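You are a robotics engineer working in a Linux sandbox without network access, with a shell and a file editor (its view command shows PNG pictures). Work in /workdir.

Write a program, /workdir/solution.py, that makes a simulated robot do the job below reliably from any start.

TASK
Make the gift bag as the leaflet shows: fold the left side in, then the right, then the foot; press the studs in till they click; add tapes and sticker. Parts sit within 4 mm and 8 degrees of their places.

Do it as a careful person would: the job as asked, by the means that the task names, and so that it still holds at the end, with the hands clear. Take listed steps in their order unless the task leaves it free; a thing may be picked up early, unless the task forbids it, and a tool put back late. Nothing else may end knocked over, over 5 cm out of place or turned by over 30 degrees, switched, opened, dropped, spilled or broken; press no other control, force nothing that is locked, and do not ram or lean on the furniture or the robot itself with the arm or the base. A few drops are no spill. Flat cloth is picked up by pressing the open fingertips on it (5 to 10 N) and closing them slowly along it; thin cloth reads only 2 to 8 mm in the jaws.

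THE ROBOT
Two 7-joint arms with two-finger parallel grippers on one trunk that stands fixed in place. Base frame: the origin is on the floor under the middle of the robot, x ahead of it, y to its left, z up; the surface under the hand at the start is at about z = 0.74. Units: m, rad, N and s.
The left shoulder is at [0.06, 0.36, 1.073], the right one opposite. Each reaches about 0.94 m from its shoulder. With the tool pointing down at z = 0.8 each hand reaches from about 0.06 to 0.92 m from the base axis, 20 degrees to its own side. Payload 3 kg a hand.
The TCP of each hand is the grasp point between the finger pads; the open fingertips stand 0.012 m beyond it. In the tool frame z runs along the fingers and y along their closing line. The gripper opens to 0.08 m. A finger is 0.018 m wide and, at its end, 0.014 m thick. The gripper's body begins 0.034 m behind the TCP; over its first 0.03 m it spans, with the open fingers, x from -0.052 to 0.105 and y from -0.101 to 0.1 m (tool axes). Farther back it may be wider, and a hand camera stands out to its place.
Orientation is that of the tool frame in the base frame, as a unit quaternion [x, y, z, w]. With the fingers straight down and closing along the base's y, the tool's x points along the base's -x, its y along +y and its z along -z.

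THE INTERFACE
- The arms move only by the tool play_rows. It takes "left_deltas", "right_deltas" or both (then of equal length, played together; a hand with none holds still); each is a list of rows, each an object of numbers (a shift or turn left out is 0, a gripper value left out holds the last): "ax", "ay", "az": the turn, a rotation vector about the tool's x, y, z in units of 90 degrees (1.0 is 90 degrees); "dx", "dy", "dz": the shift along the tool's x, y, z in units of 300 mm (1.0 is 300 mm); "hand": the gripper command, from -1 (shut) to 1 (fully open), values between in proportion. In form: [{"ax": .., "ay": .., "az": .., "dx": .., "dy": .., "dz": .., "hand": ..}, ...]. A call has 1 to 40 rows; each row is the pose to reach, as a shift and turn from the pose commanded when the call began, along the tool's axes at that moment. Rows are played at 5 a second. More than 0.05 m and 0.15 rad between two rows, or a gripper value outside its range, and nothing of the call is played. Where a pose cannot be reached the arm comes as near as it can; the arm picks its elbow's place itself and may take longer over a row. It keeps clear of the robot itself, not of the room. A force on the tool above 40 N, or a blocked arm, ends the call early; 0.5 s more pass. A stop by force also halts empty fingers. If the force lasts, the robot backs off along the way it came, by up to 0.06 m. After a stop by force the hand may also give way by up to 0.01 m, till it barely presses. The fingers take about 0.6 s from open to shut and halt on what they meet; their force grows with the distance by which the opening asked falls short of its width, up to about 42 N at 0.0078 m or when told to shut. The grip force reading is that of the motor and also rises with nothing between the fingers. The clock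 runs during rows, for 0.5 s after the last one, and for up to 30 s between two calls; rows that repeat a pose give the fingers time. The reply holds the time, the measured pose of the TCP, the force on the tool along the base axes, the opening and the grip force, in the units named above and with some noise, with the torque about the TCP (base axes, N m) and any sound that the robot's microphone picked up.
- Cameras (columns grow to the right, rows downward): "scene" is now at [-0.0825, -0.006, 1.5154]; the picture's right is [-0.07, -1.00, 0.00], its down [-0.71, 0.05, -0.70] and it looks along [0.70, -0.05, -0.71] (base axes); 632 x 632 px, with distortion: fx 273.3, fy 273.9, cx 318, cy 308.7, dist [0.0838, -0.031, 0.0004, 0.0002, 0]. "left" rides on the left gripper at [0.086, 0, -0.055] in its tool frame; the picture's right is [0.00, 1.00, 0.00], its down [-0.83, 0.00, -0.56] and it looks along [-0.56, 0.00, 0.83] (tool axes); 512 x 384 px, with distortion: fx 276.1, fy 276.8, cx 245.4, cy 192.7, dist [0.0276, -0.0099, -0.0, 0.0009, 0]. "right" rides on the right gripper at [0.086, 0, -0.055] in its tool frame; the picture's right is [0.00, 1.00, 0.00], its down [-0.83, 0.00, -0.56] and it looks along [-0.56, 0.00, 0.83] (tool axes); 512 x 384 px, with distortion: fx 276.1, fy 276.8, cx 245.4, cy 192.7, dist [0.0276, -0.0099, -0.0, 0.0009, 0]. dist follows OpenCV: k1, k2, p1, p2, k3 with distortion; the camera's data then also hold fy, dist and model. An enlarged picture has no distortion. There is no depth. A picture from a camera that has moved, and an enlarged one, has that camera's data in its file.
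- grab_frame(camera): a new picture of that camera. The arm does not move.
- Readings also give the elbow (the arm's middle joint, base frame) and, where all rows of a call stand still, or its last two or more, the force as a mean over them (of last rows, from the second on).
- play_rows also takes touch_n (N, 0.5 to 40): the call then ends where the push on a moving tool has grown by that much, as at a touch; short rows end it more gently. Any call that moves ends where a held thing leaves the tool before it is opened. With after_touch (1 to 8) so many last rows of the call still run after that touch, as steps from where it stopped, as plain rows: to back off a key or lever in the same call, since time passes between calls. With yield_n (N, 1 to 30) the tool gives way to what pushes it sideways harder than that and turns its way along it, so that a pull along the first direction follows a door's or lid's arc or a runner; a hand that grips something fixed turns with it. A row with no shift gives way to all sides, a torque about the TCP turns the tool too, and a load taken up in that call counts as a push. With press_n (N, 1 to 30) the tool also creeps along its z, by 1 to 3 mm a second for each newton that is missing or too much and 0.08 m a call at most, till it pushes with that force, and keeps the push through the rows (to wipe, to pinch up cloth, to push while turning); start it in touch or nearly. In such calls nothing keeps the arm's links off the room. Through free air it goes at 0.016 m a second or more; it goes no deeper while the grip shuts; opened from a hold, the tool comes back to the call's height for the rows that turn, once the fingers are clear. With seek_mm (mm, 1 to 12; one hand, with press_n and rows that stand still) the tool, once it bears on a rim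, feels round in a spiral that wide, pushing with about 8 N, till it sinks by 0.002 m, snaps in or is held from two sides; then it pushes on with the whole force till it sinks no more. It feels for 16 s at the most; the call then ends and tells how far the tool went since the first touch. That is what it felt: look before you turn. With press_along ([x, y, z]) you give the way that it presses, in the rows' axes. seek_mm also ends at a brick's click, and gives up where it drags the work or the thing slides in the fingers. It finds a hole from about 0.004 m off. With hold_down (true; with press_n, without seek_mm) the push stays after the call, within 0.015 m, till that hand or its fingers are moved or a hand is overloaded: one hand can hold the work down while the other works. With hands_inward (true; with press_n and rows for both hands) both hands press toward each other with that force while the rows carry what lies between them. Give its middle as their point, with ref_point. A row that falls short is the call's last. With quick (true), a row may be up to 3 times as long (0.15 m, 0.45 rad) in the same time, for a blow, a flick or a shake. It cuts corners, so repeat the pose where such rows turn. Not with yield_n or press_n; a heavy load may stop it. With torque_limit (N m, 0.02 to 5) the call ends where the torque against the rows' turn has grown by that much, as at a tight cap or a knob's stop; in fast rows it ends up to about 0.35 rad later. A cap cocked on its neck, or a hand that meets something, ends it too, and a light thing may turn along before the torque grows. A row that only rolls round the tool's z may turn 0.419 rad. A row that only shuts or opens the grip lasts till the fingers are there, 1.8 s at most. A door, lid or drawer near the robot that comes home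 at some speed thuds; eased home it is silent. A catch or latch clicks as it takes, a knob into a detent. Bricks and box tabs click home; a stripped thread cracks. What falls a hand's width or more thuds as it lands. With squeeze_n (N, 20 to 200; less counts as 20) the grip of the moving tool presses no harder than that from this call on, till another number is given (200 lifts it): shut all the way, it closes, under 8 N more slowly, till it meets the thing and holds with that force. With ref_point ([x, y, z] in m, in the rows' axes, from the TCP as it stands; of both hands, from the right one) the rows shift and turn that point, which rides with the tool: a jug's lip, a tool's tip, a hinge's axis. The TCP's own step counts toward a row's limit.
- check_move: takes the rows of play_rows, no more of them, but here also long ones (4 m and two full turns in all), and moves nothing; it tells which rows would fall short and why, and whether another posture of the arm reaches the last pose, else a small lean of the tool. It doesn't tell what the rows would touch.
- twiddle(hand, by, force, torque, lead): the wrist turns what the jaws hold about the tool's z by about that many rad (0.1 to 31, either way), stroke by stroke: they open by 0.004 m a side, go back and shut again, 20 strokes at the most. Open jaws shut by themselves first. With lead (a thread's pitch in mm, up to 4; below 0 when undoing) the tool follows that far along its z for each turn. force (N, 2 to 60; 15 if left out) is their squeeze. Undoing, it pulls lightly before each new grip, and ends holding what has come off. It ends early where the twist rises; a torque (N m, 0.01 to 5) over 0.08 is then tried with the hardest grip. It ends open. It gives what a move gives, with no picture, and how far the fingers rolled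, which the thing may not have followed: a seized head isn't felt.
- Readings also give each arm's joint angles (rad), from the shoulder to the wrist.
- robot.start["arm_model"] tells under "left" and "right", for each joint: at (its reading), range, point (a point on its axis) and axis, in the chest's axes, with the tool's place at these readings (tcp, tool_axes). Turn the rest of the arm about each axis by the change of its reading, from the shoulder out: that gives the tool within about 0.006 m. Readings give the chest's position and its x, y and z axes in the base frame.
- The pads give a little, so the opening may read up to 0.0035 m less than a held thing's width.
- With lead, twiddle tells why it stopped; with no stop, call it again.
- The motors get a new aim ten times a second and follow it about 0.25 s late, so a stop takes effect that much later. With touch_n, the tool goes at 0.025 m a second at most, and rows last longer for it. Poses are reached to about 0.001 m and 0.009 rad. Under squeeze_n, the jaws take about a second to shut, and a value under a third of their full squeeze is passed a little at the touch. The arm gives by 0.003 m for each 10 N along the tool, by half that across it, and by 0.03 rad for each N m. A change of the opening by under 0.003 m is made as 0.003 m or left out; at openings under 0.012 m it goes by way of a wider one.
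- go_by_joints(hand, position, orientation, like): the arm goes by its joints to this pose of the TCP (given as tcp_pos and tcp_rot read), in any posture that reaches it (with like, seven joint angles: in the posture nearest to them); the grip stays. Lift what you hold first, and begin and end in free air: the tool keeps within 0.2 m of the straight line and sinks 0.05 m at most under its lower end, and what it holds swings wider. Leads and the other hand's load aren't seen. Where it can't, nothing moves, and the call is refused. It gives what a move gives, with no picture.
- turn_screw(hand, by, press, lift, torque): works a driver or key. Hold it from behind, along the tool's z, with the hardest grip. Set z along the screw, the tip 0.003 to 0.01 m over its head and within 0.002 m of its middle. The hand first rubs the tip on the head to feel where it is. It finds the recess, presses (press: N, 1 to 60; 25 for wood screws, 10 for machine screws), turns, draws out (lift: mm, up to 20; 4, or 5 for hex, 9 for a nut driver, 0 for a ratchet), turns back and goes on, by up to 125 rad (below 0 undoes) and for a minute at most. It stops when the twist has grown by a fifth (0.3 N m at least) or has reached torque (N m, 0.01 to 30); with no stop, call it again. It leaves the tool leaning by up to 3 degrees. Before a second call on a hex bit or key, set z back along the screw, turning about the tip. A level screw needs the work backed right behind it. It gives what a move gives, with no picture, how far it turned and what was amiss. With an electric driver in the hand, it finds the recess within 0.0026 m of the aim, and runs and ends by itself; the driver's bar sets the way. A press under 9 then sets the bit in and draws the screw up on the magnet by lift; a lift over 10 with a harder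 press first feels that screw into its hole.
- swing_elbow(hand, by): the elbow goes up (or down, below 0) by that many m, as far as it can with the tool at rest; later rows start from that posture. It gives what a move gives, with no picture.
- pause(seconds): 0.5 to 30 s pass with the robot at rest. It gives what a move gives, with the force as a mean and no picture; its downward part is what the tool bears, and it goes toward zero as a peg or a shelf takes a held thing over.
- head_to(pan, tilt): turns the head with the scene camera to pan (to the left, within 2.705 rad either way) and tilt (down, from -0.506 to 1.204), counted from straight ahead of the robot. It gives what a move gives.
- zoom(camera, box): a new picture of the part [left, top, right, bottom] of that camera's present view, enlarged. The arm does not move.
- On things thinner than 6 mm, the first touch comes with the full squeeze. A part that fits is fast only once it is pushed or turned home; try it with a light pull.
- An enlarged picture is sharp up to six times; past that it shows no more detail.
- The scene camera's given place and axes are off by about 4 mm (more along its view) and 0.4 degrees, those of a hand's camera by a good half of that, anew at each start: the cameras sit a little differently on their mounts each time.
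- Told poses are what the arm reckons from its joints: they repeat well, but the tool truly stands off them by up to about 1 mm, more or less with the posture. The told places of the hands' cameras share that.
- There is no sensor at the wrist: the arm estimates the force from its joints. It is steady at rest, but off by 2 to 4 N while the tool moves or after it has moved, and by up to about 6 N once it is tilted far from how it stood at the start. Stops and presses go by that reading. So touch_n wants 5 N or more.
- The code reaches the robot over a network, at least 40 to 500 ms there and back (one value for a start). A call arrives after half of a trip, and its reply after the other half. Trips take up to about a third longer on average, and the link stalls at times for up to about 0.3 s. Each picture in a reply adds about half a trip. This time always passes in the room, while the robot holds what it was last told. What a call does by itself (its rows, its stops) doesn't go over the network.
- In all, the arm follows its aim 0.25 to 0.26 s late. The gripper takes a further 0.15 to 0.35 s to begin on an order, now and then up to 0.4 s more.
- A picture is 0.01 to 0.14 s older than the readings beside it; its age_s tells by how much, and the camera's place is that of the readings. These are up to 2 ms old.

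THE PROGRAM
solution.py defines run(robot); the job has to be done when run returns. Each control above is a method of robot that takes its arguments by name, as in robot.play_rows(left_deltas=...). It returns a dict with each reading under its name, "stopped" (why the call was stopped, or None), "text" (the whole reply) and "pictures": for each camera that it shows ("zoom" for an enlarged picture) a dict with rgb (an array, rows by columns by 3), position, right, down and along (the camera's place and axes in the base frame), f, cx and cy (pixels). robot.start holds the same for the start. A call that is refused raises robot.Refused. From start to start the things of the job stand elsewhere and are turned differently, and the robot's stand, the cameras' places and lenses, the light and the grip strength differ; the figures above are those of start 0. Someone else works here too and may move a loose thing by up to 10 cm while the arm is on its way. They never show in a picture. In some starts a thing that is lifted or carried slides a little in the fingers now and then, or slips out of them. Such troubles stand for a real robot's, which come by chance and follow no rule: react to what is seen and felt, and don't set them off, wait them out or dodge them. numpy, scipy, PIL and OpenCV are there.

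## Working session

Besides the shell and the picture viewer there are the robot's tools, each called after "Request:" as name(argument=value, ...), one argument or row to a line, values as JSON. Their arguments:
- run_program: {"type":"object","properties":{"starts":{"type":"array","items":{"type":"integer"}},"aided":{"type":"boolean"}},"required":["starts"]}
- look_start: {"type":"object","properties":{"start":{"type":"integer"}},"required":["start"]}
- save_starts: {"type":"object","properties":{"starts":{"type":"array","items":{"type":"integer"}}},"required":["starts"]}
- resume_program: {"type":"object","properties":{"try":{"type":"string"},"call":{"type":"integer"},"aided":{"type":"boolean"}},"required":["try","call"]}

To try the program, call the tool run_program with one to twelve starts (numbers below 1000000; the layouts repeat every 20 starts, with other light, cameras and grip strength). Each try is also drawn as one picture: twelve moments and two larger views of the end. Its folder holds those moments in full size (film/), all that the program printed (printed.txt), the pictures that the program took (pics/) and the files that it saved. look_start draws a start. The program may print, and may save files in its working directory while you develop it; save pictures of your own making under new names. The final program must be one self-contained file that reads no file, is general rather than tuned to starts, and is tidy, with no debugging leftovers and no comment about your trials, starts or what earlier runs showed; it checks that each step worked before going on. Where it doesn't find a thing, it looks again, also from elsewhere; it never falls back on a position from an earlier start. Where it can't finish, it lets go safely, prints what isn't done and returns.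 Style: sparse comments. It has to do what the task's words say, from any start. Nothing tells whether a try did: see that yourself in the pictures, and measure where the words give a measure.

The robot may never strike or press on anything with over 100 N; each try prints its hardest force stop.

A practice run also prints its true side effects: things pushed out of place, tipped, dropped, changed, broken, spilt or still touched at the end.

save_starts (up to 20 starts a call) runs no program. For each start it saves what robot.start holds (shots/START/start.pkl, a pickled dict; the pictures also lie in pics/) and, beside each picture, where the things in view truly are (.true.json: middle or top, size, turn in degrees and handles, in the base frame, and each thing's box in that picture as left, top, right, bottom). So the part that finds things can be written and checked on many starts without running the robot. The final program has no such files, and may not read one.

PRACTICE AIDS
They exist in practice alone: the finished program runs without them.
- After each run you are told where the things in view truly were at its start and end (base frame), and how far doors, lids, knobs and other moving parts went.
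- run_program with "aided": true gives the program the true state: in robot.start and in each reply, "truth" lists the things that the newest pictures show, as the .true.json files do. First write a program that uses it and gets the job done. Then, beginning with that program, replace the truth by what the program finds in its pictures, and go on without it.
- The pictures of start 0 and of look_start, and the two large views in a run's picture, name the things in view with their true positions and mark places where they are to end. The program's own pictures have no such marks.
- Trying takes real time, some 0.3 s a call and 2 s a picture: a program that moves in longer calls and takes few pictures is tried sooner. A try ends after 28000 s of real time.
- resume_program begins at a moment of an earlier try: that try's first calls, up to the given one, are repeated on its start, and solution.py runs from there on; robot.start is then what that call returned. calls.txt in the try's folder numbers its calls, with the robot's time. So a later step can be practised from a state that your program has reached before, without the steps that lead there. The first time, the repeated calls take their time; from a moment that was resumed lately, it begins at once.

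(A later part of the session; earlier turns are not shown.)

```bash
cd /workdir && cat src/50_table.py src/55_loose.py
```

```text
# ---------------------------------------------------------------- keeping track of the table

GAZES = ((0.0, 0.9), (0.0, 0.75), (0.25, 0.9), (-0.25, 0.9))


class Workplace:
    """Knows where things lie, looks at them, and moves the hands among them."""

    def __init__(self, robot):
        self.rig = Rig(robot)
        self.left, self.right = self.rig.arms
        self.table_z, self.table, self.overview = TABLE_Z, None, None
        self.sheet, self.fixtures, self.studs = None, {}, []
        self.unsure_flap, self.picker, self.held, self.sought = None, self.left, None, []
        self.filled, self.laid, self.carrying, self.flaws = [], [], set(), []

    def fixed(self):
        """Points on the fixtures, on the strips' free ends and on the wall behind the table."""
        boxes = list(self.fixtures.values())
        if "tape holder" in self.fixtures:
            boxes.append(Box(self.fixtures["tape holder"].pose, (-0.052, -0.08, RACK_TOP), (0.0, 0.08, RACK_TOP)))
        back = self.table[:, 0].max() + 0.01
        wall = Box(Pose(Z * self.table_z, np.eye(3)), (back, -0.7, 0.0), (back, 0.7, 0.45))
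        return np.vstack([box.points(0.012) for box in boxes] + [wall.points(0.04)])

    def obstacles(self, but=None):
        studs = [Stud(place).points() for place in self.studs if but is None or apart(place, but) > 0.012]
        return np.vstack([self.fixed()] + studs)

    def bag_boxes(self, sheet):
        frame = Pose(sheet.centre, np.c_[sheet.u, sheet.v, Z])
        return sheet.boxes() + [Box(frame, (u - 0.007, v - 0.007, 0), (u + 0.007, v + 0.007, 0.015)) for u, v in self.filled]

    def everything(self):
        if self.sheet is None:
            return NO_POINTS
        return np.vstack([self.obstacles(), surface(self.bag_boxes(self.sheet))])

    def travel(self, arm, goal, width=None, low=0.07):
        """Takes one hand to a pose while the other rests."""
        other = self.left if arm is self.right else self.right
        self.park([other])
        self.rig.travel({arm: goal}, self.everything(), self.table_z + low, {arm: width})

    def park(self, arms):
        goals = {arm: arm.rest for arm in arms if np.linalg.norm(arm.aim.at - arm.rest.at) > 0.005}
        if goals:
            low = self.table_z + (0.1 if self.sheet else 0.36)
            self.rig.travel(goals, self.everything(), low, {})
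        for arm in goals:
            arm.settle()

    def picture(self, camera, around=None, margin=0.0):
        """A view in which all that lies farther than a margin beyond the table is hidden."""
        view = self.rig.picture(camera, around)
        rows, columns = np.indices(view.hidden.shape)[:, ::4, ::4]
        ground = view.meet(view.rays(np.dstack([columns, rows]).astype(float)), self.table_z)
        beyond = (depth_in(self.table, ground) < -margin).reshape(rows.shape).astype(np.uint8)
        view.hidden |= cv2.resize(beyond, view.hidden.shape[::-1], interpolation=cv2.INTER_NEAREST) > 0
        return view

    def survey(self):
        """Parks the hands and maps the table with the head's camera."""
        self.park(self.rig.arms)
        for gaze in GAZES:
            self.rig.turn_head(gaze)
            view = self.overview = self.rig.picture("scene", WORK_AREA)
            self.table = find_table(view, self.table_z)
            view.hidden = view.hidden | ~view.cover([self.table], 1)
            if self.locate_sheet(view):
                break
        else:
            raise Trouble("the sheet isn't to be seen")
        unseen = view.hidden
        view.hidden = unseen | view.cover(self.sheet.faces(), 2)
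        for name in FIXTURES:
            box = find_fixture(view, name, self.table_z, self.fixtures.get(name))
            if box:
                self.fixtures[name] = box
                view.hidden |= view.cover([box.points()], 1)
        view.hidden = unseen
        self.studs = []
        self.note_studs(view, 0.3)
        if len(self.studs) + len(self.filled) < len(STUD_PLACES):
            near_holder = list(product(self.sheet.centre[0] + np.array([-0.15, 0.15]), (-0.2, 0.48), [self.table_z]))
            self.note_studs(self.picture("scene", np.array(near_holder)), 0.15)

    def locate_sheet(self, view):
        if self.sheet is None:
            anywhere = [Sheet([*WORK_AREA.mean(0)[:2], self.table_z + 0.001, yaw, *OPEN_ANGLES]) for yaw in (-np.pi / 2, np.pi / 2)]
            searches = [(anywhere, 0.5, np.pi / 2)]
        else:
            flap = self.unsure_flap
            states = [self.sheet] if flap is None else [self.sheet.bent(flap, a) for a in (OPEN_ANGLES[flap], 1.8, 2.55, 3.05)]
            searches = [(states, 0.13, 0.56), (states, 0.45, 1.2)]
        for guesses, span, swing in searches:
            sheet, share = find_sheet(view, guesses, span, swing)
            if self.unsure_flap is not None:
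                sheet, share = fit_sheet([view], read_angle([view], sheet, self.unsure_flap))
            if share > 0.4:
                self.sheet = sheet
                return True
        return False

    def note_studs(self, view, least):
        """Adds the loose studs that a view shows."""
        printed = [box for name, box in self.fixtures.items() if name != "tape holder"]
        for place, _ in gold_patches(view, self.table_z + 0.009, least):
            known = self.studs + [self.sheet.at(u, v) for u, v in self.filled]
            if (depth_in(self.table, place) > 0 and all(apart(place, spot) > 0.015 for spot in known)
                    and not any(box.blocks(view.eye.at, place[None], -0.002 * (box.low[1] < 0))[0] for box in printed)):
                self.studs.append(place)

    def viewpoint(self, arm, target, distance, yaw, taken=()):
        """A free pose near that yaw from which the hand's camera has the target in its middle, or None."""
        cloud = self.everything()
        for change, pitch, factor in sorted(product((0, -0.25, 0.25, -0.5, 0.5), (0, -0.2, 0.2, -0.4), (1.0, 1.2)),
                                            key=lambda option: abs(option[0]) + abs(option[1]) + option[2]):
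            pose = placing(CAMERA.world(Z * distance * factor), pointing(yaw + change, pitch), target)
            if (arm.slack(pose) > 0.02 and arm.can_turn(pose) and clearance(hand_boxes(pose, WIDE), cloud) > 0.02
                    and all(abs(wrap(yaw + change - other)) > 0.6 for other in taken)):
                return pose
        return None

    def viewpoints(self, arm, target, distance, yaws, width=None):
        """Takes a hand in turn to each side of a target that it can get to."""
        taken = []
        for yaw in yaws:
            pose = self.viewpoint(arm, target, distance, yaw, taken)
            if pose is not None:
                self.travel(arm, pose, width)
                taken.append(arm.yaw(pose))
                yield pose

    def looks(self, arm, *arguments, **options):
        return (self.picture(arm.side) for _ in self.viewpoints(arm, *arguments, **options))

    def calibrate(self):
        """Finds how the three cameras sit and how high the table is, by looking at the sheet from all sides."""
        self.survey()
        sheet = self.sheet
        views = [self.picture("scene", np.vstack(sheet.faces()) + 0.2 * (np.vstack(sheet.faces()) - sheet.centre))]
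        for arm in self.rig.arms:
            views += self.looks(arm, sheet.centre, 0.3, arm.sign * np.array([-1.2, 0.0, 1.2]), width=WIDE)
        mounts, sheet, shares = fit_mounts(views, sheet)
        if len(mounts) < 3 or min(shares) < 0.45:
            raise Trouble("the views of the sheet don't agree")
        self.rig.mounts, self.sheet, self.table_z = mounts, sheet, sheet.centre[2] - 0.001

    def refit(self, views, reaches=(0.012, 0.005, 0.0025)):
        """Corrects the sheet's place from close views."""
        sheet, share = fit_sheet(views, self.sheet, reaches)
        if share < 0.45:
            raise Trouble("the sheet isn't where it was")
        self.sheet = sheet

    def sheet_in_place(self, arm):
        seen, share = fit_sheet([self.picture(arm.side)], self.sheet, (0.005, 0.0025))
        return share > 0.45 and apart(seen.centre, self.sheet.centre) < 0.006

    def confirm_sheet(self, arm):
        if not self.sheet_in_place(arm):
            raise Trouble("the sheet has moved")

    def free_shift(self, cloud, sheets, hands, supports, clutter=NO_POINTS):
        """The shortest shift of the sheet that leaves room for a step. Gives it, its cost, and the room as things are.

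        The step takes the sheet through `sheets` and the arms through `hands` (arm, pose, width); `supports` must stay on the table.
        """
        crowd = np.vstack([cloud, clutter])
        own, swept = self.bag_boxes(self.sheet), [box for sheet in sheets for box in self.bag_boxes(sheet)]
        tools = [box for _, pose, width in hands for box in hand_boxes(pose, width)]

        def room(shift, floor):
            margin = min([depth_in(self.table, supports + shift).min() - 0.01] + [arm.slack(pose + shift) for arm, pose, _ in hands])
            for boxes, points in ((swept, crowd - shift), (tools, cloud - shift)):
                for box in boxes:
                    if margin < floor:
                        return margin
                    margin = min(margin, box.gap(points))
            return margin

        best, least = np.zeros(3), np.inf
        snug = min(clearance(own, cloud), 0.004) - 0.001
        for shift in sorted((X * x + Y * y for x, y in product(np.arange(-20, 21) / 100, np.arange(-30, 31) / 100)), key=np.linalg.norm):
            length = np.linalg.norm(shift)
            if length > least:
                break
            cost = length + 12 * max(0.022 - room(shift, 0.022 - (least - length) / 12), 0.0)
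            if cost < least and all(clearance(own, cloud - shift * part) >= snug for part in (0.15, 0.3, 0.5, 0.75)):
                best, least = shift, cost
        return best, least, room(np.zeros(3), -1.0)

    def drag(self, shift):
        """Slides the sheet along the table under shut fingertips."""
        layers = 0.0013 * np.sum(self.sheet.angles > 2.0)
        touch = placing(Z * TIP, pointing(), self.sheet.at(0, -0.005, layers))
        arm = max((arm for arm in self.rig.arms if arm not in self.carrying),
                  key=lambda arm: min(arm.slack(touch), arm.slack(touch + shift)))
        self.travel(arm, touch + Z * 0.09, 0.0)
        self.refit([self.picture(arm.side)])
        arm.press(touch, 15.0)
        arm.move(arm.aim + shift * 1.08, step=0.012)
        arm.lift()
        self.sheet = self.sheet.moved(self.sheet.centre + shift, self.sheet.yaw)
        self.survey()


# ---------------------------------------------------------------- loose studs

STUD_WIDTH = 0.024


class Tidier(Workplace):
    def examine(self, near):
        """Looks closely at a stud from two sides or more, with the hand that is to take it."""
        above = placing(Z * TIP, pointing(), near)
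        arm = self.picker = self.left if self.left.slack(above) > min(0.03, self.right.slack(above)) else self.right
        self.studs = [place for place in self.studs if apart(place, near) > 0.012] + [near]
        views, places, screens = [], [], self.sheet.boxes()[:3] + list(self.fixtures.values())
        for _ in self.viewpoints(arm, near, 0.19, arm.sign * np.array([0.0, -1.3, 1.3, -2.5]), STUD_WIDTH):
            view = self.picture(arm.side, square(near, 0.04), 0.04)
            found = [place for place, _ in gold_patches(view, near[2], 0.4) if apart(place, near) < 0.035]
            if found:
                views, places = views[-2:] + [view], places[-2:] + [min(found, key=lambda place: apart(place, near))]
                near = self.studs[-1] = crossing([view.eye.at for view in views], places, near)
                stud = fit_stud(views, near, screens) if len(views) > 1 else None
                if stud:
                    self.studs[-1] = stud.centre
                    return self.at_rest(stud)
            elif depth_in(self.table, near) < 0 or clearance(screens, near[None]) > 0.04:
                break
        self.studs.pop()
        raise Trouble("the stud isn't to be seen there")

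    def at_rest(self, stud):
        """Rounds a stud's tilt and height to those at which it can lie on a level."""
        tilt = min(RESTING_TILTS, key=lambda tilt: abs(tilt - stud.tilt))
        if abs(tilt - stud.tilt) > rad(13) or self.on_flap(stud):
            return stud
        stud = Stud(stud.centre, Z * np.cos(tilt) + heading(azimuth(stud.axis)) * np.sin(tilt))
        floor = self.table_z + 0.001 * (depth_in(self.sheet.faces()[3], stud.centre) > 0)
        rise = stud.centre[2] - stud.extent(-Z) - floor
        return Stud(stud.centre - Z * rise * (abs(rise) < 0.0025), stud.axis)

    def on_flap(self, stud):
        spots = [(box, box.pose.local(stud.centre)) for box, angle in zip(self.sheet.boxes(), self.sheet.angles) if angle < 1.0]
        return any(np.all((spot > box.low + 0.002 * Z) & (spot < box.high + 0.012 * Z)) for box, spot in spots)

    def grasp_plan(self, stud, clutter=NO_POINTS):
        """The best pose in which to take a stud by its head, and the room that it leaves."""
        arm = self.picker
        if abs(stud.axis[2]) > 0.999:
            yaws = [(yaw, 0.0005 * abs(yaw)) for yaw in arm.sign * np.arange(-30, 13) * np.pi / 24]
        else:
            yaws = [(azimuth(-stud.axis), 0.0), (azimuth(stud.axis), 0.005)]
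        cloud = np.vstack([self.obstacles(but=stud.centre), surface(self.sheet.boxes()[:3], 0.006), clutter])
        cloud = cloud[(cloud[:, 2] > stud.centre[2] - 0.003) & (np.linalg.norm(cloud - stud.centre, axis=1) < 0.25)]
        # The wrist turns a stud farthest that is held off the middle, and an inverted one only if taken with the camera low.
        best_across, best_pitch = -0.0025 * (stud.tilt > rad(20)), rad(-15) * (stud.tilt > rad(150))
        options = []
        for (yaw, penalty), pitch, across in product(yaws, rad([0, -8, 8, -15, 15, -24, 24]), (-0.004, -0.0025, 0, 0.0025, 0.004)):
            below = stud.extent(-Z) - 0.0009 - (0.009 + np.sign(pitch) * across) * abs(np.sin(pitch))
            depth = max(0.008, TIP - below / np.cos(pitch))
            penalty += 0.02 * abs(pitch - best_pitch) + 0.6 * abs(across - best_across) + (depth - 0.008)
            options.append((penalty, placing((across, 0, depth), pointing(yaw, pitch), stud.centre)))
        best, least = None, np.inf
        for penalty, pose in sorted(options, key=lambda option: option[0]):
            if penalty < least and arm.can_turn(pose):
                boxes = hand_boxes(pose, STUD_WIDTH) + hand_boxes(pose + pose.axes[:, 2] * -0.02, STUD_WIDTH)
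                room = min(arm.slack(pose), clearance(boxes, cloud))
                cost = penalty + np.interp(room, (-1.0, 0.002, 0.008), (4.0, 0.005, 0.0))
                if cost < least:
                    best, least = (pose, room), cost
        if best is None:
            raise Trouble("the hand can't turn to the stud")
        return best

    def pick(self, stud):
        pose, room = self.grasp_plan(stud)
        if room < 0.001 and self.free_from_sheet(stud):
            stud = self.examine(stud.centre)
            pose, room = self.grasp_plan(stud)
        arm, back = self.picker, -pose.axes[:, 2]
        self.travel(arm, pose + back * 0.055, STUD_WIDTH, 0.06)
        view = self.picture(arm.side, margin=0.02)
        if not any(apart(place, stud.centre) < 0.005 for place, _ in gold_patches(view, stud.centre[2], 0.3)):
            raise Trouble("the stud has gone")
        arm.move(pose + back * 0.015, step=0.02)
        idle = arm.load
        arm.move(pose, step=0.0025)
        if arm.load - idle > 9.0:
            raise Trouble("the fingers bear on something beside the stud")
        arm.grip(0.0)
        self.studs = [place for place in self.studs if apart(place, stud.centre) > 0.012]
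        self.held = Stud(pose.local(stud.centre) * (1, 0, 1), stud.axis @ pose.axes * (1, 0, 1))
        arm.lift(back)
        if not self.holds_stud():
            raise Trouble("the fingers missed the stud")
        if self.on_flap(stud) and not self.sheet_in_place(arm):
            arm.move(pose, step=0.006)
            self.release_stud()
            raise Trouble("the stud is caught in the flap")

    def release_stud(self):
        self.picker.grip(STUD_WIDTH)
        self.held = None
        self.picker.lift()

    def holds_stud(self):
        if not 0.008 < self.picker.width < 0.018:
            self.held = None
        return self.held is not None

    def free_from_sheet(self, stud):
        """Drags the sheet off a stud that it crowds. Tells whether it did."""
        if depth_in(self.sheet.faces()[3], stud.centre) > -0.02 or stud.centre[2] > self.table_z + 0.013:
            return False
        column = np.vstack([stud.centre + 0.02 * heading(k) + Z * h for k in np.arange(12) * np.pi / 6 for h in np.arange(5) / 100])
        shift, _, room = self.free_shift(self.obstacles(), [self.sheet], [], self.sheet.points(3, 0.5 * Sheet.PANEL), column)
        if room > 0.005 or not shift.any():
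            return False
        self.drag(shift)
        return True

    def righting_pitch(self):
        """The tool's pitch at which the held stud stands upright."""
        return wrap(np.arctan2(self.held.axis[0], -self.held.axis[2]), rad(30))

    def set_aside(self, righting=True):
        """Sets the held stud firmly down on a free spot, as near to upright as the wrist can bring it. Gives the spot."""
        arm, held = self.picker, self.held
        pitches = [pitch for pitch in self.righting_pitch() - RESTING_TILTS if righting and rad(-33) < pitch < rad(75)]
        pitch = min(pitches[0], rad(52)) if pitches else 0.0
        axes = pointing(arm.sign * np.pi / 2 if pitch > rad(26) else 0.0, pitch)
        height = self.table_z + Stud(Z, axes @ held.axis).extent(-Z) - 0.0017
        cloud, holder = self.everything(), self.fixtures.get("stud holder")
        remote = max(self.sheet.centre[1] + 0.3, holder.pose.at[1] + 0.07 if holder else 0.0)

        def cost(spot):
            pose = placing(held.centre, axes, spot)
            room = min(np.hypot(*(cloud - spot)[:, :2].T).min() - 0.035, depth_in(self.table, spot) - 0.08, arm.slack(pose) - 0.03,
                       clearance(hand_boxes(pose, STUD_WIDTH), cloud))
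            return apart(spot, arm.aim.at) + 30 * max(0.015 - room, 0.0) + 3 * max(remote - spot[1], 0.0) + (not arm.can_turn(pose))

        spot = min((np.array([x, y, height]) for x, y in product(np.arange(0.36, 0.8, 0.02), np.arange(0.1, 0.45, 0.02))), key=cost)
        pose = placing(held.centre, axes, spot)
        self.travel(arm, pose + Z * 0.035, low=0.05)
        arm.move(pose + Z * 0.008, step=0.012)
        arm.move(pose, step=0.002)
        self.release_stud()
        self.studs.append(spot + Z * 0.002)
        return self.studs[-1]

    def make_room(self, needs):
        """Clears studs away and drags the sheet till `needs()`, the last arguments of free_shift, are met."""
        for _ in range(10):
            crowding = [place for place in self.studs if max(depth_in(face, place) for face in self.sheet.faces()) > -0.02]
            crowding.sort(key=lambda place: apart(place, self.sheet.centre))
            if not crowding:
                shift, cost, room = self.free_shift(self.obstacles(), *needs())
                if room > 0.01:
                    return
                if self.studs and cost > self.free_shift(self.fixed(), *needs())[1] + 0.08:
                    crowding = sorted(self.studs, key=lambda place: -self.free_shift(
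                        np.vstack([self.fixed(), Stud(place).points()]), *needs())[1])
                elif np.linalg.norm(shift) > 0.008:
                    self.drag(shift)
                elif room > 0.002:
                    return
                else:
                    break
            if crowding:
                self.pick(self.examine(crowding[0]))
                self.set_aside()
                self.survey()
        raise Trouble("there is no room round the sheet")
```

```bash
cd /workdir && cat src/60_fold.py src/70_studs.py src/80_tapes.py
```

```text
# ---------------------------------------------------------------- folding

HOLD_WIDTH, LEAN = 0.05, rad(35)
LOW_EDGE, HIGH_EDGE = (-0.009, 0, TIP), (0.009, 0, TIP)
# The fingertip's way round a fold line: degrees and distance.
SIDE_SWEEP = ((8, 0.105), (10, 0.082), (25, 0.078), (45, 0.075), (70, 0.065), (90, 0.055), (110, 0.045), (130, 0.035), (145, 0.03))
FOOT_SWEEP = ((13, 0.055), (20, 0.036), (40, 0.034), (70, 0.032), (90, 0.03), (110, 0.028), (130, 0.025), (145, 0.024))
# For each flap: where the other hand holds, where along the fold line the fingers go, their opening, and how far inside the line they crease.
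FOLDS = (((0.06, 0.02, 0.0), (0.0, -0.03), 0.05, 0.004),
         ((-0.055, -0.03, 0.001), (0.0, 0.02), 0.05, 0.0035),
         ((0.01, 0.02, 0.002), (-0.02, 0.0), 0.03, 0.0037))
FOLDED = rad([160, 160, 154])


class Folder(Tidier):
    def turn_plan(self, corner, angle):
        """Pushing a side flap's edge near a corner swings the sheet round a point on its far side."""
        sheet = self.sheet
        pivot = sheet.centre - 0.115 * unit(sheet.at(0.145 * corner[0], HALF_V * corner[1]) - sheet.centre)
        start = sheet.at(0.145 * corner[0], (HALF_V + 0.012) * corner[1], 0.008)
        angles = np.linspace(-0.05 * np.sign(angle), angle, 2 + int(abs(angle) / 0.12))
        fingers = [placing(Z * TIP, pointing(), pivot + turn(Z * a) @ (start - pivot)) for a in angles]
        sheets = [sheet.moved(pivot + turn(Z * a) @ (sheet.centre - pivot), sheet.yaw + a) for a in np.linspace(0, angle, 4)]
        arm = max(self.rig.arms, key=lambda arm: min(map(arm.slack, fingers)))
        supports = np.array([state.centre + 0.04 * heading(k * np.pi / 2) for state in sheets for k in range(4)])
        return sheets, [(arm, pose, 0.0) for pose in fingers], supports

    def square_up(self):
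        """Turns the open sheet till its foot faces the robot."""
        for _ in range(14):
            error = wrap(-np.pi / 2 - self.sheet.yaw)
            if abs(error) < rad(8):
                return
            angle = np.clip(error, -0.62, 0.62)
            corner = min(((side, -side * np.sign(angle)) for side in (-1, 1)),
                         key=lambda corner: self.free_shift(self.fixed(), *self.turn_plan(corner, angle))[1])
            self.make_room(lambda: self.turn_plan(corner, angle))
            sheets, hands, _ = self.turn_plan(corner, angle)
            arm, fingers = hands[0][0], [pose for _, pose, _ in hands]
            self.travel(arm, fingers[0] + Z * 0.1, 0.0)
            arm.move(fingers[0] + Z * 0.03)
            arm.move(*fingers, step=0.012)
            arm.move(fingers[-2], fingers[-2] + Z * 0.08, step=0.02)
            self.sheet = sheets[-1]
            self.survey()
        raise Trouble("the sheet won't turn")

    def fold_plan(self, flap):
        """The holding and the folding arm, the pose in which the one holds, and the other's poses up to the crease."""
        sheet = self.sheet
        spot, along, _, inset = FOLDS[flap]
        holder, folder = (self.left, self.right) if flap == RIGHT_FLAP else (self.right, self.left)
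        hold = placing(LOW_EDGE, pointing(azimuth(-holder.sign * sheet.u), LEAN), sheet.at(*spot))
        hinge, out = sheet.hinge(flap)
        hinge = hinge + sheet.u * along[0] + sheet.v * along[1] + Z * 0.001
        axes = pointing(azimuth(out), LEAN)
        sweep = [placing(HIGH_EDGE, axes, hinge + distance * (out * np.cos(rad(angle)) + Z * np.sin(rad(angle))))
                 for angle, distance in (FOOT_SWEEP if flap == FOOT_FLAP else SIDE_SWEEP)]
        sweep += [placing(LOW_EDGE, axes, hinge - out * reach + Z * height) for reach, height in ((0.01, 0.0055), (inset, 0.0))]
        return holder, folder, hold, sweep

    def fold_needs(self, flap):
        holder, folder, hold, sweep = self.fold_plan(flap)
        hands = [(holder, hold, HOLD_WIDTH)] + [(folder, pose, FOLDS[flap][2]) for pose in sweep[:2] + sweep[-1:]]
        return [self.sheet], hands, self.sheet.points(3, 0.9 * Sheet.PANEL)

    def fold(self, flap):
        """One hand holds the panel while the other sweeps the flap over and creases it."""
        self.make_room(lambda: self.fold_needs(flap))
        holder, folder, hold, sweep = self.fold_plan(flap)
        out = self.sheet.hinge(flap)[1]
        back = {holder: -holder.sign * self.sheet.u * 0.06 + Z * 0.11, folder: out * 0.01 + Z * 0.11}
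        self.rig.travel({holder: hold + back[holder], folder: sweep[0] + back[folder]}, self.everything(), self.table_z + 0.13,
                        {holder: HOLD_WIDTH, folder: FOLDS[flap][2]})
        self.refit([self.picture(arm.side) for arm in (holder, folder)])
        _, _, hold, sweep = self.fold_plan(flap)
        holder.move(hold + Z * 0.02)
        holder.press(hold, 14.0)
        self.confirm_sheet(folder)
        self.unsure_flap = flap
        folder.move(sweep[0] + Z * 0.03)
        folder.move(*sweep[:-1], step=0.008)
        folder.press(sweep[-1], 25.0)
        self.rig.call("pause", seconds=1.0)
        self.sheet = self.sheet.bent(flap, rad(174))
        for arm, away in ((folder, out * 0.08), (holder, back[holder])):
            arm.move(arm.aim + Z * 0.02, step=0.01)
            arm.move(arm.aim + away * (1, 1, 0) + Z * 0.09)

    def is_folded(self, flap):
        """Looks at how a flap lies; at the foot, whose rise the head can't see, from the side."""
        self.survey()
        if flap == FOOT_FLAP and self.sheet.angles[flap] > 0.85:
            views = list(self.looks(self.left, self.sheet.at(0, -0.06), 0.26, (-0.9, 0.9), width=WIDE))
            self.sheet = self.sheet.bent(flap, rad(166))
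            self.refit(views)
            angle = foot_angle(views, self.sheet) if len(views) == 2 else None
            self.sheet = self.sheet.bent(flap, angle or rad(100))
        self.unsure_flap = None
        return self.sheet.angles[flap] > FOLDED[flap]


# ---------------------------------------------------------------- setting the studs

class StudSetter(Folder):
    def find_stud(self):
        """The place of a loose stud; where the head shows none, the hand's camera looks round."""
        if not self.studs:
            self.survey()
        for u, v in product((-0.25, 0.0, -0.42, 0.22), (0.0, 0.12)):
            if self.studs:
                break
            for view in self.looks(self.left, self.sheet.at(u, v), 0.32, (-1.3, 1.3), width=WIDE):
                self.note_studs(view, 0.2)
        if not self.studs:
            raise Trouble("no loose stud is to be seen")
        foot = self.sheet.at(*STUD_PLACES[0])
        self.sought.append(min(self.studs, key=lambda place: apart(place, foot) + sum(apart(place, old) < 0.02 for old in self.sought)))
        return self.sought[-1]

    def fetch_stud(self):
        """Ends with a stud held straight, pin down."""
        place = self.find_stud()
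        for _ in range(7):
            self.pick(self.examine(place))
            if abs(self.righting_pitch()) < rad(7) and abs(self.picker.aim.axes[2, 0]) < 0.05:
                return
            place = self.set_aside()
        raise Trouble("the stud won't stand upright")

    def stud_pose(self, place, head=(0, 0, 0.008)):
        """The pose in which a held stud's pin meets the socket."""
        return placing(head, pointing(self.sheet.yaw + np.pi / 2), self.sheet.at(*place, 0.0107))

    def stud_needs(self):
        hands = [(self.left, self.stud_pose(place), STUD_WIDTH) for place in STUD_PLACES]
        return [self.sheet], hands, self.sheet.points(3, 0.9 * Sheet.PANEL)

    def push_home(self, touch):
        """Pushes harder by steps till it clicks. Tells whether it did."""
        arm, clicks, depth = self.picker, self.rig.clicks, 0.007
        arm.move(touch + Z * 0.014, step=0.012)
        arm.move(touch + Z * 0.003, step=0.003)
        idle = arm.load
        try:
            while self.rig.clicks == clicks and depth < 0.02 and arm.load - idle < 34:
                arm.move(touch + Z * -depth, step=0.002)
                depth += 0.002
        except Trouble:
            pass
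        arm.move(touch + Z * -0.001, step=0.004)
        return self.rig.clicks > clicks

    def set_stud(self, place):
        self.make_room(self.stud_needs)
        self.fetch_stud()
        self.travel(self.picker, self.stud_pose(place, self.held.centre) + Z * 0.05, low=0.06)
        self.refit([self.picture(self.picker.side)])
        if not self.holds_stud():
            raise Trouble("the stud slipped out")
        clicked = self.push_home(self.stud_pose(place, self.held.centre))
        self.release_stud()
        if not clicked:
            stud = self.examine(self.sheet.at(*place, 0.01))
            if apart(stud.centre, self.sheet.at(*place)) > 0.003 or stud.tilt > rad(12):
                raise Trouble("the stud missed its socket")
            top = placing(Z * TIP, pointing(), stud.centre + Z * 0.005)
            self.travel(self.picker, top + Z * 0.03, 0.0)
            clicked = self.push_home(top)
            self.picker.move(top + Z * 0.05)
            if not clicked:
                raise Trouble("the stud doesn't click")
            self.studs.pop()
        self.filled.append(place)


# ---------------------------------------------------------------- the tapes and the sticker

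PINCH = (0, 0, 0.016)
# While a strip is laid, its pinched joint goes round its far end: degrees of the strip and of the hand's roll.
LAY_SWEEP = ((64, 28), (55, 24), (46, 12), (32, 8), (21, 10), (11, 12))
BAG_TOP = 0.0033
PEEL_WIDTH, PEEL_ROLL, FIRST_GAP = 0.04, rad(40), 0.013


class BagMaker(StudSetter):
    def label_on_rack(self, label):
        if "tape holder" not in self.fixtures:
            raise Trouble("the tape holder isn't to be seen")
        rack = self.fixtures["tape holder"].pose
        score, pose = find_label(self.overview, label, rack.world((-0.02, 0, RACK_TOP)), azimuth(rack.axes[:, 0]), 0.08, 0.001)
        if score < 0.15:
            raise Trouble(f"no {label[0]} is on the holder")
        return pose

    @staticmethod
    def pinching(label, pose, angle, width):
        """The pose in which the lower pad bears a strip's free end, bent up till it makes that angle with the fingers."""
        tab, axes = label[2] / 3, pointing(azimuth(pose.axes[:, 1]), roll=PEEL_ROLL)
        shut = placing(PINCH, axes, pose.world((-tab / 2, 0, 0)))
        return shut + axes @ (0, tab * np.sin(rad(angle)) - width / 2, tab * (1 - np.cos(rad(angle))))

    def beneath(self, label, pose):
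        """The pose from which the lower pad rises under a strip's free end; any shove along the strip would unstick it."""
        rise = label[2] / 3 * (np.cos(PEEL_ROLL) - np.sin(rad(20))) / np.sin(PEEL_ROLL)
        return self.pinching(label, pose, 20, PEEL_WIDTH) + Z * -(rise + 0.004)

    def lay_poses(self, label, joint, free):
        """The hand's way for a strip whose last `free` metres hang from a joint, a pose in the tool's axes."""
        _, _, length, _, v = label
        return [placing(joint.at, pointing(self.sheet.yaw + np.pi / 2, roll=rad(roll)) @ joint.axes.T,
                        self.sheet.at(length / 2 - 0.99 * free * np.cos(rad(angle)), v, BAG_TOP + 0.99 * free * np.sin(rad(angle))))
                for angle, roll in LAY_SWEEP]

    def pinning(self, label):
        """The pose and the opening in which the outer finger bears on a strip's far end."""
        _, _, length, _, v = label
        width, axes = 0.62 * length - 0.014, pointing(self.sheet.yaw + np.pi / 2, roll=rad(-12))
        return placing((0, -width / 2 - 0.014, TIP), axes, self.sheet.at(length / 3, v, BAG_TOP)), width

    def label_needs(self, label):
        sheet, poses = self.sheet, self.lay_poses(label, Pose(PINCH, np.eye(3)), 2 * label[2] / 3)
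        supports = np.array([sheet.at(u, v) for u in (-0.05, 0.07) for v in (min(label[4], 0.0) - 0.035, 0.09)])
        needs = [[sheet], [(self.right, pose, 0.05) for pose in (poses[0], poses[3], poses[-1], self.pinning(label)[0])], supports]
        if self.right not in self.carrying:
            needs.append(surface(hand_boxes(self.beneath(label, self.label_on_rack(label)), PEEL_WIDTH), 0.02))
        return needs

    def peel(self, label):
        """Pinches the free end of a strip and peels it off the holder."""
        self.survey()
        self.make_room(lambda: self.label_needs(label))
        arm, pose = self.right, self.label_on_rack(label)
        yaw = azimuth(pose.axes[:, 1])
        for view in self.looks(arm, pose.at, 0.2, (yaw, yaw - 1.2), width=PEEL_WIDTH):
            score, pose = find_label(view, label, pose.at, yaw - np.pi / 2, 0.02, 0.0004)
            if score > 0.2:
                break
        else:
            raise Trouble(f"the {label[0]} isn't where it was")
        under = self.beneath(label, pose)
        outside = under + pose.axes[:, 0] * -0.005
        self.travel(arm, outside + outside.axes[:, 2] * -0.035, PEEL_WIDTH, 0.08)
        arm.move(outside, step=0.012)
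        arm.move(under, self.pinching(label, pose, 20, PEEL_WIDTH), step=0.0025)
        widths = np.linspace(PEEL_WIDTH, 2 * label[2] / 3 * np.sin(rad(20)), 9)
        arm.move(*[self.pinching(label, pose, 20, width) for width in widths], width=widths)
        self.carrying.add(arm)
        arm.move(self.pinching(label, pose, 0, 0.0), width=0.0)
        if arm.width > 0.004:
            self.carrying.clear()
            arm.grip(PEEL_WIDTH)
            arm.move(under, outside, outside + outside.axes[:, 2] * -0.035, step=0.005)
            raise Trouble(f"the {label[0]} is wedged between the fingers")
        arm.move(*[arm.aim + pose.axes @ (ahead, 0, rise) for ahead, rise in ((0, 0.008), (0.005, 0.02), (0.01, 0.06))], step=0.005)

    def hanging(self, label):
        """Shows a strip to the other hand's camera over bare table. Gives its first free joint and the length beyond."""
        arm, length, cloud, axes = self.right, label[2], self.everything(), pointing(roll=rad(-40))

        def showing(backdrop):
            return placing(0.03 * Z, axes, backdrop + axes[:, 1] * 0.22)

        def room(backdrop):
            return min(np.hypot(*(cloud - backdrop)[:, :2].T).min(), depth_in(self.table, backdrop),
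                       clearance(hand_boxes(showing(backdrop), 0.0), cloud))

        pose = showing(max(np.array(list(product(np.arange(0.34, 0.59, 0.04), np.arange(-0.36, 0.0, 0.04), [self.table_z]))), key=room))
        self.travel(arm, pose, 0.0, 0.13)
        watching = placing(CAMERA.world(0.33 * Z), pointing(-np.pi / 2, rad(-16)), pose.world(0.03 * Z))
        self.rig.travel({self.left: watching}, cloud, self.table_z + 0.1, {self.left: WIDE})
        view = self.picture("left", square(pose.world(0.03 * Z), 0.04))
        plane = Pose(arm.pose.at, arm.pose.axes[:, [2, 0, 1]])
        view.eye = Pose(plane.local(view.eye.at), plane.axes.T @ view.eye.axes)
        score, strip = view.find(view.foreign * view.strip, [label_corners(label)], X * (PINCH[2] + length / 6), 0.0, 0.02, 0.6, 0.0003)
        if score < 0.15:
            self.carrying.clear()
            raise Trouble(f"the {label[0]} isn't in the fingers")
        free = 2 * length / 3 if strip.world(X * -length / 6)[0] > TIP - 0.001 else length / 3
        along, across, _ = strip.world(X * (length / 2 - free))
        return Pose((across, 0, along), turn(Y * azimuth(strip.axes[:, 0]))), free

    def landing_miss(self, label):
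        """How far along the bag a strip's far end rests from its place; it slides there till it lies flat."""
        _, _, length, width, v = label
        sheet, miss = self.sheet, 0.0
        view = self.picture("right", square(sheet.at(length / 2, v, BAG_TOP), 0.04))
        for _ in range(2):
            points = np.array([sheet.at(length / 2 + miss, v + part * width, BAG_TOP) for part in np.linspace(-0.4, 0.35, 11)])
            pixels, normals = view.normals(points, points + 0.001 * sheet.v, points - 0.005 * sheet.u)
            found, good = view.edges(view.strip, pixels, normals, 0.008 * view.scale(points[0]))
            if good.sum() > 4:
                miss += np.median((view.meet(view.rays(found), points[0, 2]) - points)[good] @ sheet.u)
        return miss

    def lay(self, label):
        """Takes a strip, sets its hanging end down and lays the rest after it."""
        arm = self.right
        if label in self.laid:
            return
        if arm not in self.carrying:
            self.peel(label)
        self.make_room(lambda: self.label_needs(label))
        self.refit(list(self.looks(arm, self.sheet.at(0, -0.01), 0.26, [0.0])))
        poses = self.lay_poses(label, *self.hanging(label))
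        self.travel(arm, poses[0] + Z * 0.02, low=0.11)
        self.confirm_sheet(arm)
        arm.move(*poses[:4], step=0.004)
        for _ in range(3):
            miss = self.landing_miss(label)
            poses = [pose + self.sheet.u * -miss for pose in poses]
            if abs(miss) < 0.001:
                break
            arm.move(poses[3], step=0.003)
        arm.move(*poses[3:], step=0.003)
        self.carrying.clear()
        self.laid.append(label)
        self.let_go(label)

    def let_go(self, label):
        """Opens the jaws a little. Then one finger holds the far end down while the other leaves the glue."""
        arm, (pose, width) = self.right, self.pinning(label)
        arm.grip(FIRST_GAP)
        way = between(arm.aim, [pose], 0.004)
        arm.move(*way, pose + Z * -0.002, pose + Z * -0.0035, width=np.linspace(FIRST_GAP, width, len(way) + 1)[1:])
        arm.move(arm.aim, arm.aim + arm.aim.axes[:, 1] * 0.02, step=0.002, width=width + 0.004 * np.arange(1, 11))
        arm.move(arm.aim + Z * 0.05, step=0.004)

    def label_error(self, label):
        """A strip's pose on the bag and how far it is from its place (m, rad), or None if it isn't there."""
        for view in self.looks(self.right, self.sheet.at(0, label[4] / 2), 0.26, (0.0, 1.2), width=WIDE):
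            sheet, share = find_sheet(view, [self.sheet], 0.06, 0.24)
            place = sheet.at(0, label[4], 0.003)
            score, pose = find_label(view, label, place, sheet.yaw, 0.025, 0.0005)
            if share > 0.45 and score > 0.2:
                self.sheet = sheet
                return pose, apart(pose.at, place), abs(wrap(azimuth(pose.axes[:, 0]) - sheet.yaw))
        return None

    def smooth(self, label):
        """Checks where a strip lies and presses it down all along."""
        arm, found = self.right, self.label_error(label)
        if found is None:
            raise Trouble(f"the {label[0]} isn't on the bag")
        pose, offset, twist = found
        spots = [placing(Z * TIP, pointing(azimuth(pose.axes[:, 1])), pose.world((part * label[2] / 3, 0, 0))) for part in (1, 0, -1)]
        self.travel(arm, spots[0] + Z * 0.03, 0.0)
        arm.move(*[spot + Z * height for spot in spots for height in (0.008, -0.004, -0.004, -0.004, 0.008)], step=0.004)
        arm.move(arm.aim + Z * 0.05)
        if offset > 0.004 or twist > rad(8):
            self.flaws.append(f"the {label[0]} lies {1000 * offset:.0f} mm and {deg(twist):.0f} degrees off")

    def finish_flap(self, flap):
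        for _ in range(3):
            if self.is_folded(flap):
                return
            if flap == LEFT_FLAP and self.sheet.angles[flap] < 1.0:
                self.square_up()
            self.fold(flap)
        if not self.is_folded(flap):
            raise Trouble("the flap springs back")

    def recover(self):
        """Lets go safely and gets both hands clear."""
        for arm in self.rig.arms:
            if arm.aim.at[2] < self.table_z + 0.08:
                arm.lift()
        if self.holds_stud():
            self.set_aside(righting=False)
        self.park(self.rig.arms)

    def attempt(self, name, step, *arguments):
        """Tries a step some times, with a fresh look after each setback. Tells whether it was done."""
        for setbacks in range(6):
            try:
                if setbacks:
                    self.recover()
                    self.survey()
                step(*arguments)
                return True
            except Trouble as trouble:
                print(f"{name}: {trouble}")
        return False

    def steps(self):
        yield "finding the sheet", self.calibrate
        for flap, name in enumerate(FLAP_NAMES):
            yield f"folding the {name}", self.finish_flap, flap
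        for k, place in enumerate(STUD_PLACES):
            yield f"setting stud {k + 1}", self.set_stud, place
        for label, (verb, step) in product(LABELS, (("laying", self.lay), ("smoothing", self.smooth))):
            yield f"{verb} the {label[0]}", step, label
        yield "leaving the bag well on the table", self.make_room, lambda: ([self.sheet], [], self.sheet.points(3, 0.8 * Sheet.PANEL))

    def make(self):
        """Does the steps in their order. Gives what isn't done."""
        steps = list(self.steps())
        while steps and self.attempt(*steps[0]):
            steps.pop(0)
        self.attempt("getting clear", self.recover)
        return self.flaws + [step[0] for step in steps]


def run(robot):
    undone = BagMaker(robot).make()
    print("Not done: " + "; ".join(undone) if undone else "The gift bag is made.")
```

```bash
cd /workdir && cat dev/hooks.py dev/stat.py lg.sh sm.sh st.sh rel.py resume.py ed.py build.sh; ls runs | tail -15; ls runs/108_start83
```

```text
# ---- dev hooks
np.set_printoptions(precision=1,suppress=True,linewidth=200)
import time as _time
LOG=open('log.txt','w')
def log(*a): print(*a,file=LOG,flush=True)
_call=Rig.call
def call(self,name,**k):
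    r=_call(self,name,**k); self.n=getattr(self,'n',0)+1
    if name in('grab_frame','zoom') and 'truth' in r:
        self.truth=r['truth']
    if 'clock' in r: self.clock=r['clock']
    odd=[l for l in r['text'].splitlines() if l.startswith('heard') or 'short' in l or 'someone' in l.lower()]
    if odd or r.get('stopped'): log('   !',self.n,odd,r.get('stopped'))
    return r
Rig.call=call
def T(job,name): return [t for t in getattr(job.rig,'truth',[]) if t['name']==name]
def sheet_err(job):
    t=T(job,'printed sheet'); s=job.sheet
    if not t or s is None: return ''
    an=[(T(job,'printed sheet %s flap'%n) or [{}])[0].get('now') for n in('left','right','foot')]
    return 'S(%.3f %.3f %.0f) err %s %.1f ang %s true %s'%(*s.centre[:2],deg(s.yaw),(s.centre-t[0]['centre']-Z*0.001)*1e3,deg(wrap(s.yaw-rad(t[0]['yaw']))),deg(s.angles).round(),[re.sub(r'[^0-9.]','',str(a))[:5] for a in an])
import re
def hook(cls,name,after=None,before=None):
    f=getattr(cls,name)
    def g(self,*a,**k):
        rig=getattr(self,'rig',self)
        if before: log('%4d %5.0f >%s'%(getattr(rig,'n',0),getattr(rig,'clock',0),name),before(self,*a))
        r=f(self,*a,**k)
        if after: log('%4d %5.0f  %s'%(rig.n,getattr(rig,'clock',0),name),after(self,r,*a))
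        return r
    setattr(cls,name,g)
def stud_err(job,r,*a):
    t=T(job,'gold press stud'); o='at %s tilt %.0f az %.0f'%(r.centre*1e3,deg(r.tilt),deg(azimuth(r.axis)))
    if t:
        t=min(t,key=lambda t:apart(np.array(t['centre']),r.centre)); o+=' err %s true tilt %s'%((r.centre-0.002*r.axis-t['centre'])*1e3,t['tilt'])
    return o
def lab_err(job,r,label):
    o='' if r is None else 'seen %s %.1f'%(job.sheet.local(r[0].at)[:2]*1e3,deg(r[2]))
    t=T(job,'printed sheet')
    if t:
        s=job.sheet.moved(np.array(t[0]['centre']),rad(t[0]['yaw']))
        o+=' true '+str([(s.local(np.array(q['centre']))*1e3,round(q['yaw']-t[0]['yaw'],1)) for q in T(job,'white tape strip')+T(job,'purple sticker') if apart(np.array(q['centre']),s.at(0,label[4]))<0.03])
    return o
hook(Workplace,'survey',lambda j,r:sheet_err(j)+' studs %s fix %d'%([(p[:2]*1e3).round().astype(int).tolist() for p in j.studs],len(j.fixtures)))
hook(Workplace,'calibrate',lambda j,r:sheet_err(j)+' mounts %s'%{k:(v*1e3).round(2).tolist() for k,v in j.rig.mounts.items()})
hook(Workplace,'refit',lambda j,r,*a:sheet_err(j))
hook(Workplace,'free_shift',lambda j,r,*a:'%s cost %.3f room %.3f'%(r[0]*1e3,r[1],r[2]))
hook(Workplace,'drag',before=lambda j,s:s*1e3)
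hook(Arm,'press',lambda a,r,t,f:'%s want %.0f load %.1f depth %.1f sunk %.1f'%(a.side,f,a.load,(t.at-a.aim.at)[2]*1e3,(t.at-a.pose.at)[2]*1e3))
hook(Folder,'fold',before=lambda j,f:f)
hook(Tidier,'examine',stud_err)
hook(Tidier,'grasp_plan',lambda j,r,s,*a:'yaw %.0f pitch %.0f at %s room %.4f'%(deg(j.picker.yaw(r[0])),deg(np.arcsin(r[0].axes[2,0])),r[0].local(s.centre)*1e3,r[1]))
hook(Tidier,'pick',lambda j,r,s:'%s w %.4f'%(j.picker.side,j.picker.width))
hook(Tidier,'set_aside',lambda j,r,*a:'%s pitch %.0f'%(r*1e3,deg(np.arcsin(j.picker.aim.axes[2,0]))))
hook(StudSetter,'push_home',lambda j,r,t:r)
hook(BagMaker,'peel',lambda j,r,l:'w %.4f'%j.right.width)
hook(BagMaker,'label_error',lab_err)
def dump(j,n):
    if j.sheet is not None:
        L=lambda a:np.asarray(a).tolist()
        st=dict(step=n,call=j.rig.n,mounts={k:L(v) for k,v in j.rig.mounts.items()},tints={k:L(v) for k,v in j.rig.tints.items()},sheet=L(j.sheet.state),table=L(j.table),table_z=float(j.table_z),
            filled=j.filled,studs=[L(s) for s in j.studs],fixtures={k:(L(b.pose.at),L(b.pose.axes),L(b.low),L(b.high)) for k,b in j.fixtures.items()},carrying=[a.side for a in j.carrying],gaze=j.rig.gaze,aims=[(L(a.aim.at),L(a.aim.axes)) for a in j.rig.arms])
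        print(repr(st),file=open('states.txt','a'))
    return n
hook(BagMaker,'attempt',before=lambda j,n,*a:dump(j,n))
hook(BagMaker,'recover',before=lambda j:'')
hook(BagMaker,'landing_miss',lambda j,r,l:'%.1f %s'%(r*1e3,one(j,l,'') if 'one' in globals() else ''))
hook(BagMaker,'hanging',lambda j,r,l:'x %.1f p %.1f skew %.1f free %.0f'%(r[0].at[0]*1e3,r[0].at[2]*1e3-12,deg(np.arcsin(r[0].axes[0,2])),r[1]*1e3))
def one(j,label,tag):
    j.rig.picture('right'); t=T(j,'printed sheet')
    if not t: return tag+' no sheet'
    t=t[0]; s=j.sheet.moved(np.array(t['centre']),rad(t['yaw']))
    q=min(T(j,'white tape strip')+T(j,'purple sticker'),key=lambda q:apart(np.array(q['centre']),s.at(0,label[4])))
    return '%s b%s %s %d/%d |'%(tag,(j.sheet.local(s.centre)[:2]*1e3).round().astype(int),(s.local(np.array(q['centre']))*1e3-(0,label[4]*1e3,0)).round().astype(int),q['yaw']-t['yaw'],q['tilt'])
_lg=BagMaker.let_go; _mv=Arm.move
def lg(s,l):
    out=[]
    def mv(a,*w,**k):
        out.append(one(s,l,'%.0fN'%a.load)); _mv(a,*w,**k)
    Arm.move=mv
    try: _lg(s,l)
    finally: Arm.move=_mv
    log('ST',*out,one(s,l,'up'))
BagMaker.let_go=lg
#!/bin/sh
# lg.sh TRY [pattern to drop]: compact log
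grep -v -E "${2:-press |refit}" /workdir/runs/$1*/log.txt | sed -E "s/ true \['', '', ''\]//; s/ +/ /g; s/ fix 3//" | cut -c1-${3:-190}
#!/bin/sh
# sm.sh TRY: short summary of each start of a try
for d in /workdir/runs/$1*; do echo "== $(basename $d)"; cat $d/printed.txt | tail -${2:-8}; grep -E "!.*(force|short|block|left|thud)|label_err|recover" $d/log.txt | sed -E 's/array//g; s/ +/ /g' | cut -c1-150; done
#!/bin/sh
# st.sh TRY: strip traces
for d in /workdir/runs/$1*; do echo "== $(basename $d)"; grep -E "^ST| hanging |landing_miss" $d/log.txt | sed -E 's/ +/ /g; s/\[ /[/g; s/^ [0-9]+ [0-9]+ hanging/H/; s/^ [0-9]+ [0-9]+ landing_miss ([-0-9.]+).*/ m\1/' | tr -d '\n' | sed -E 's/H /\nH /g; s/ST/ ::/g; s/ free (40|35)//g' | cut -c1-${2:-260}; echo; done
# rel.py TRY: per release: p, then (bag u shift, strip u) at each stage, final v / turn
import sys,glob,re
for d in sorted(glob.glob('/workdir/runs/%s*'%sys.argv[1])):
    o=[];p=''
    for l in open(d+'/log.txt'):
        m=re.search(r'hanging x (\S+) p (\S+) .*free (\d+)',l)
        if m: p='p%s%s'%(m[2],'' if int(m[3])>30 else '!')
        if l.startswith('ST'):
            S=re.findall(r'(-?\d+N|up) b\[\s*(-?\d+)\s+(-?\d+)\] \[\s*(-?\d+)\s+(-?\d+)\s+(-?\d+)\] (-?\d+)/(\d+)',l)
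            if S: o.append(p+' '+' '.join('%d:%s'%(int(s[1])-int(S[0][1]),s[3]) for s in S[1:])+' v%s a%s'%(S[-1][4],S[-1][6]))
    print(d[-2:],' | '.join(o))
# resume.py TRY 'step name' [extra files]: builds a dev solution that goes on from that step; prints the call to resume at
import sys,glob,os
d=glob.glob('/workdir/runs/%s*'%sys.argv[1])[0]
st=[s for s in map(eval,open(d+'/states.txt')) if sys.argv[2] in s['step']][0]
open('/tmp/res.py','w').write(open('/workdir/dev/pre.py').read()+'''
ST=%r
def restore(robot):
    j=BagMaker(fresh(robot)); A=np.array
    j.rig.mounts={k:A(v) for k,v in ST['mounts'].items()}; j.rig.tints={k:A(v) for k,v in ST['tints'].items()}; j.rig.gaze=ST['gaze']; j.rig.n=ST['call']+3
    j.sheet=Sheet(ST['sheet']); j.table=A(ST['table']); j.table_z=ST['table_z']; j.filled=ST['filled']; j.studs=[A(s) for s in ST['studs']]
    j.fixtures={k:Box(Pose(a,b),A(c),A(d)) for k,(a,b,c,d) in ST['fixtures'].items()}; j.carrying={getattr(j,k) for k in ST['carrying']}
    for a,p in zip(j.rig.arms,ST['aims']): a.aim=Pose(*p)
    j.laid=list(LABELS[:sum('smoothing' in s[0] for s in list(j.steps())[:[s[0] for s in j.steps()].index(ST['step'].replace('taking','laying'))+1])])
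    S=list(j.steps()); S=S[[s[0] for s in S].index(ST['step'].replace('taking','laying')):]; j.steps=lambda:S
    return j
def run(robot): print(restore(robot).make())
'''%st)
os.system('/workdir/build.sh dev/hooks.py /tmp/res.py '+' '.join(sys.argv[3:])); print(os.path.basename(d),st['call'])
def sub(f,a,b,n=1):
    f='/workdir/src/'+f if '/' not in f else f
    s=open(f).read(); assert a in s,(f,a); assert n==0 or s.count(a)==1,('many',a); open(f,'w').write(s.replace(a,b))
def cut(f,a,b,new):
    f='/workdir/src/'+f if '/' not in f else f
    s=open(f).read(); i=s.index(a); j=len(s) if b is None else s.index(b,i); open(f,'w').write(s[:i]+new+s[j:])
#!/bin/sh
# build.sh [extra dev files]: no argument = final program
cd /workdir; cat src/*.py "$@" > solution.py; python3 -c "import ast;ast.parse(open('solution.py').read())"; wc -l solution.py
105_start82
106_start80
107_start82
108_start100
108_start102
108_start83
108_start85
108_start86
108_start88
108_start90
108_start91
108_start92
108_start97
108_start98
108_start99
calls.txt
film
film.png
log.txt
pics
printed.txt
solution.py
states.txt
```

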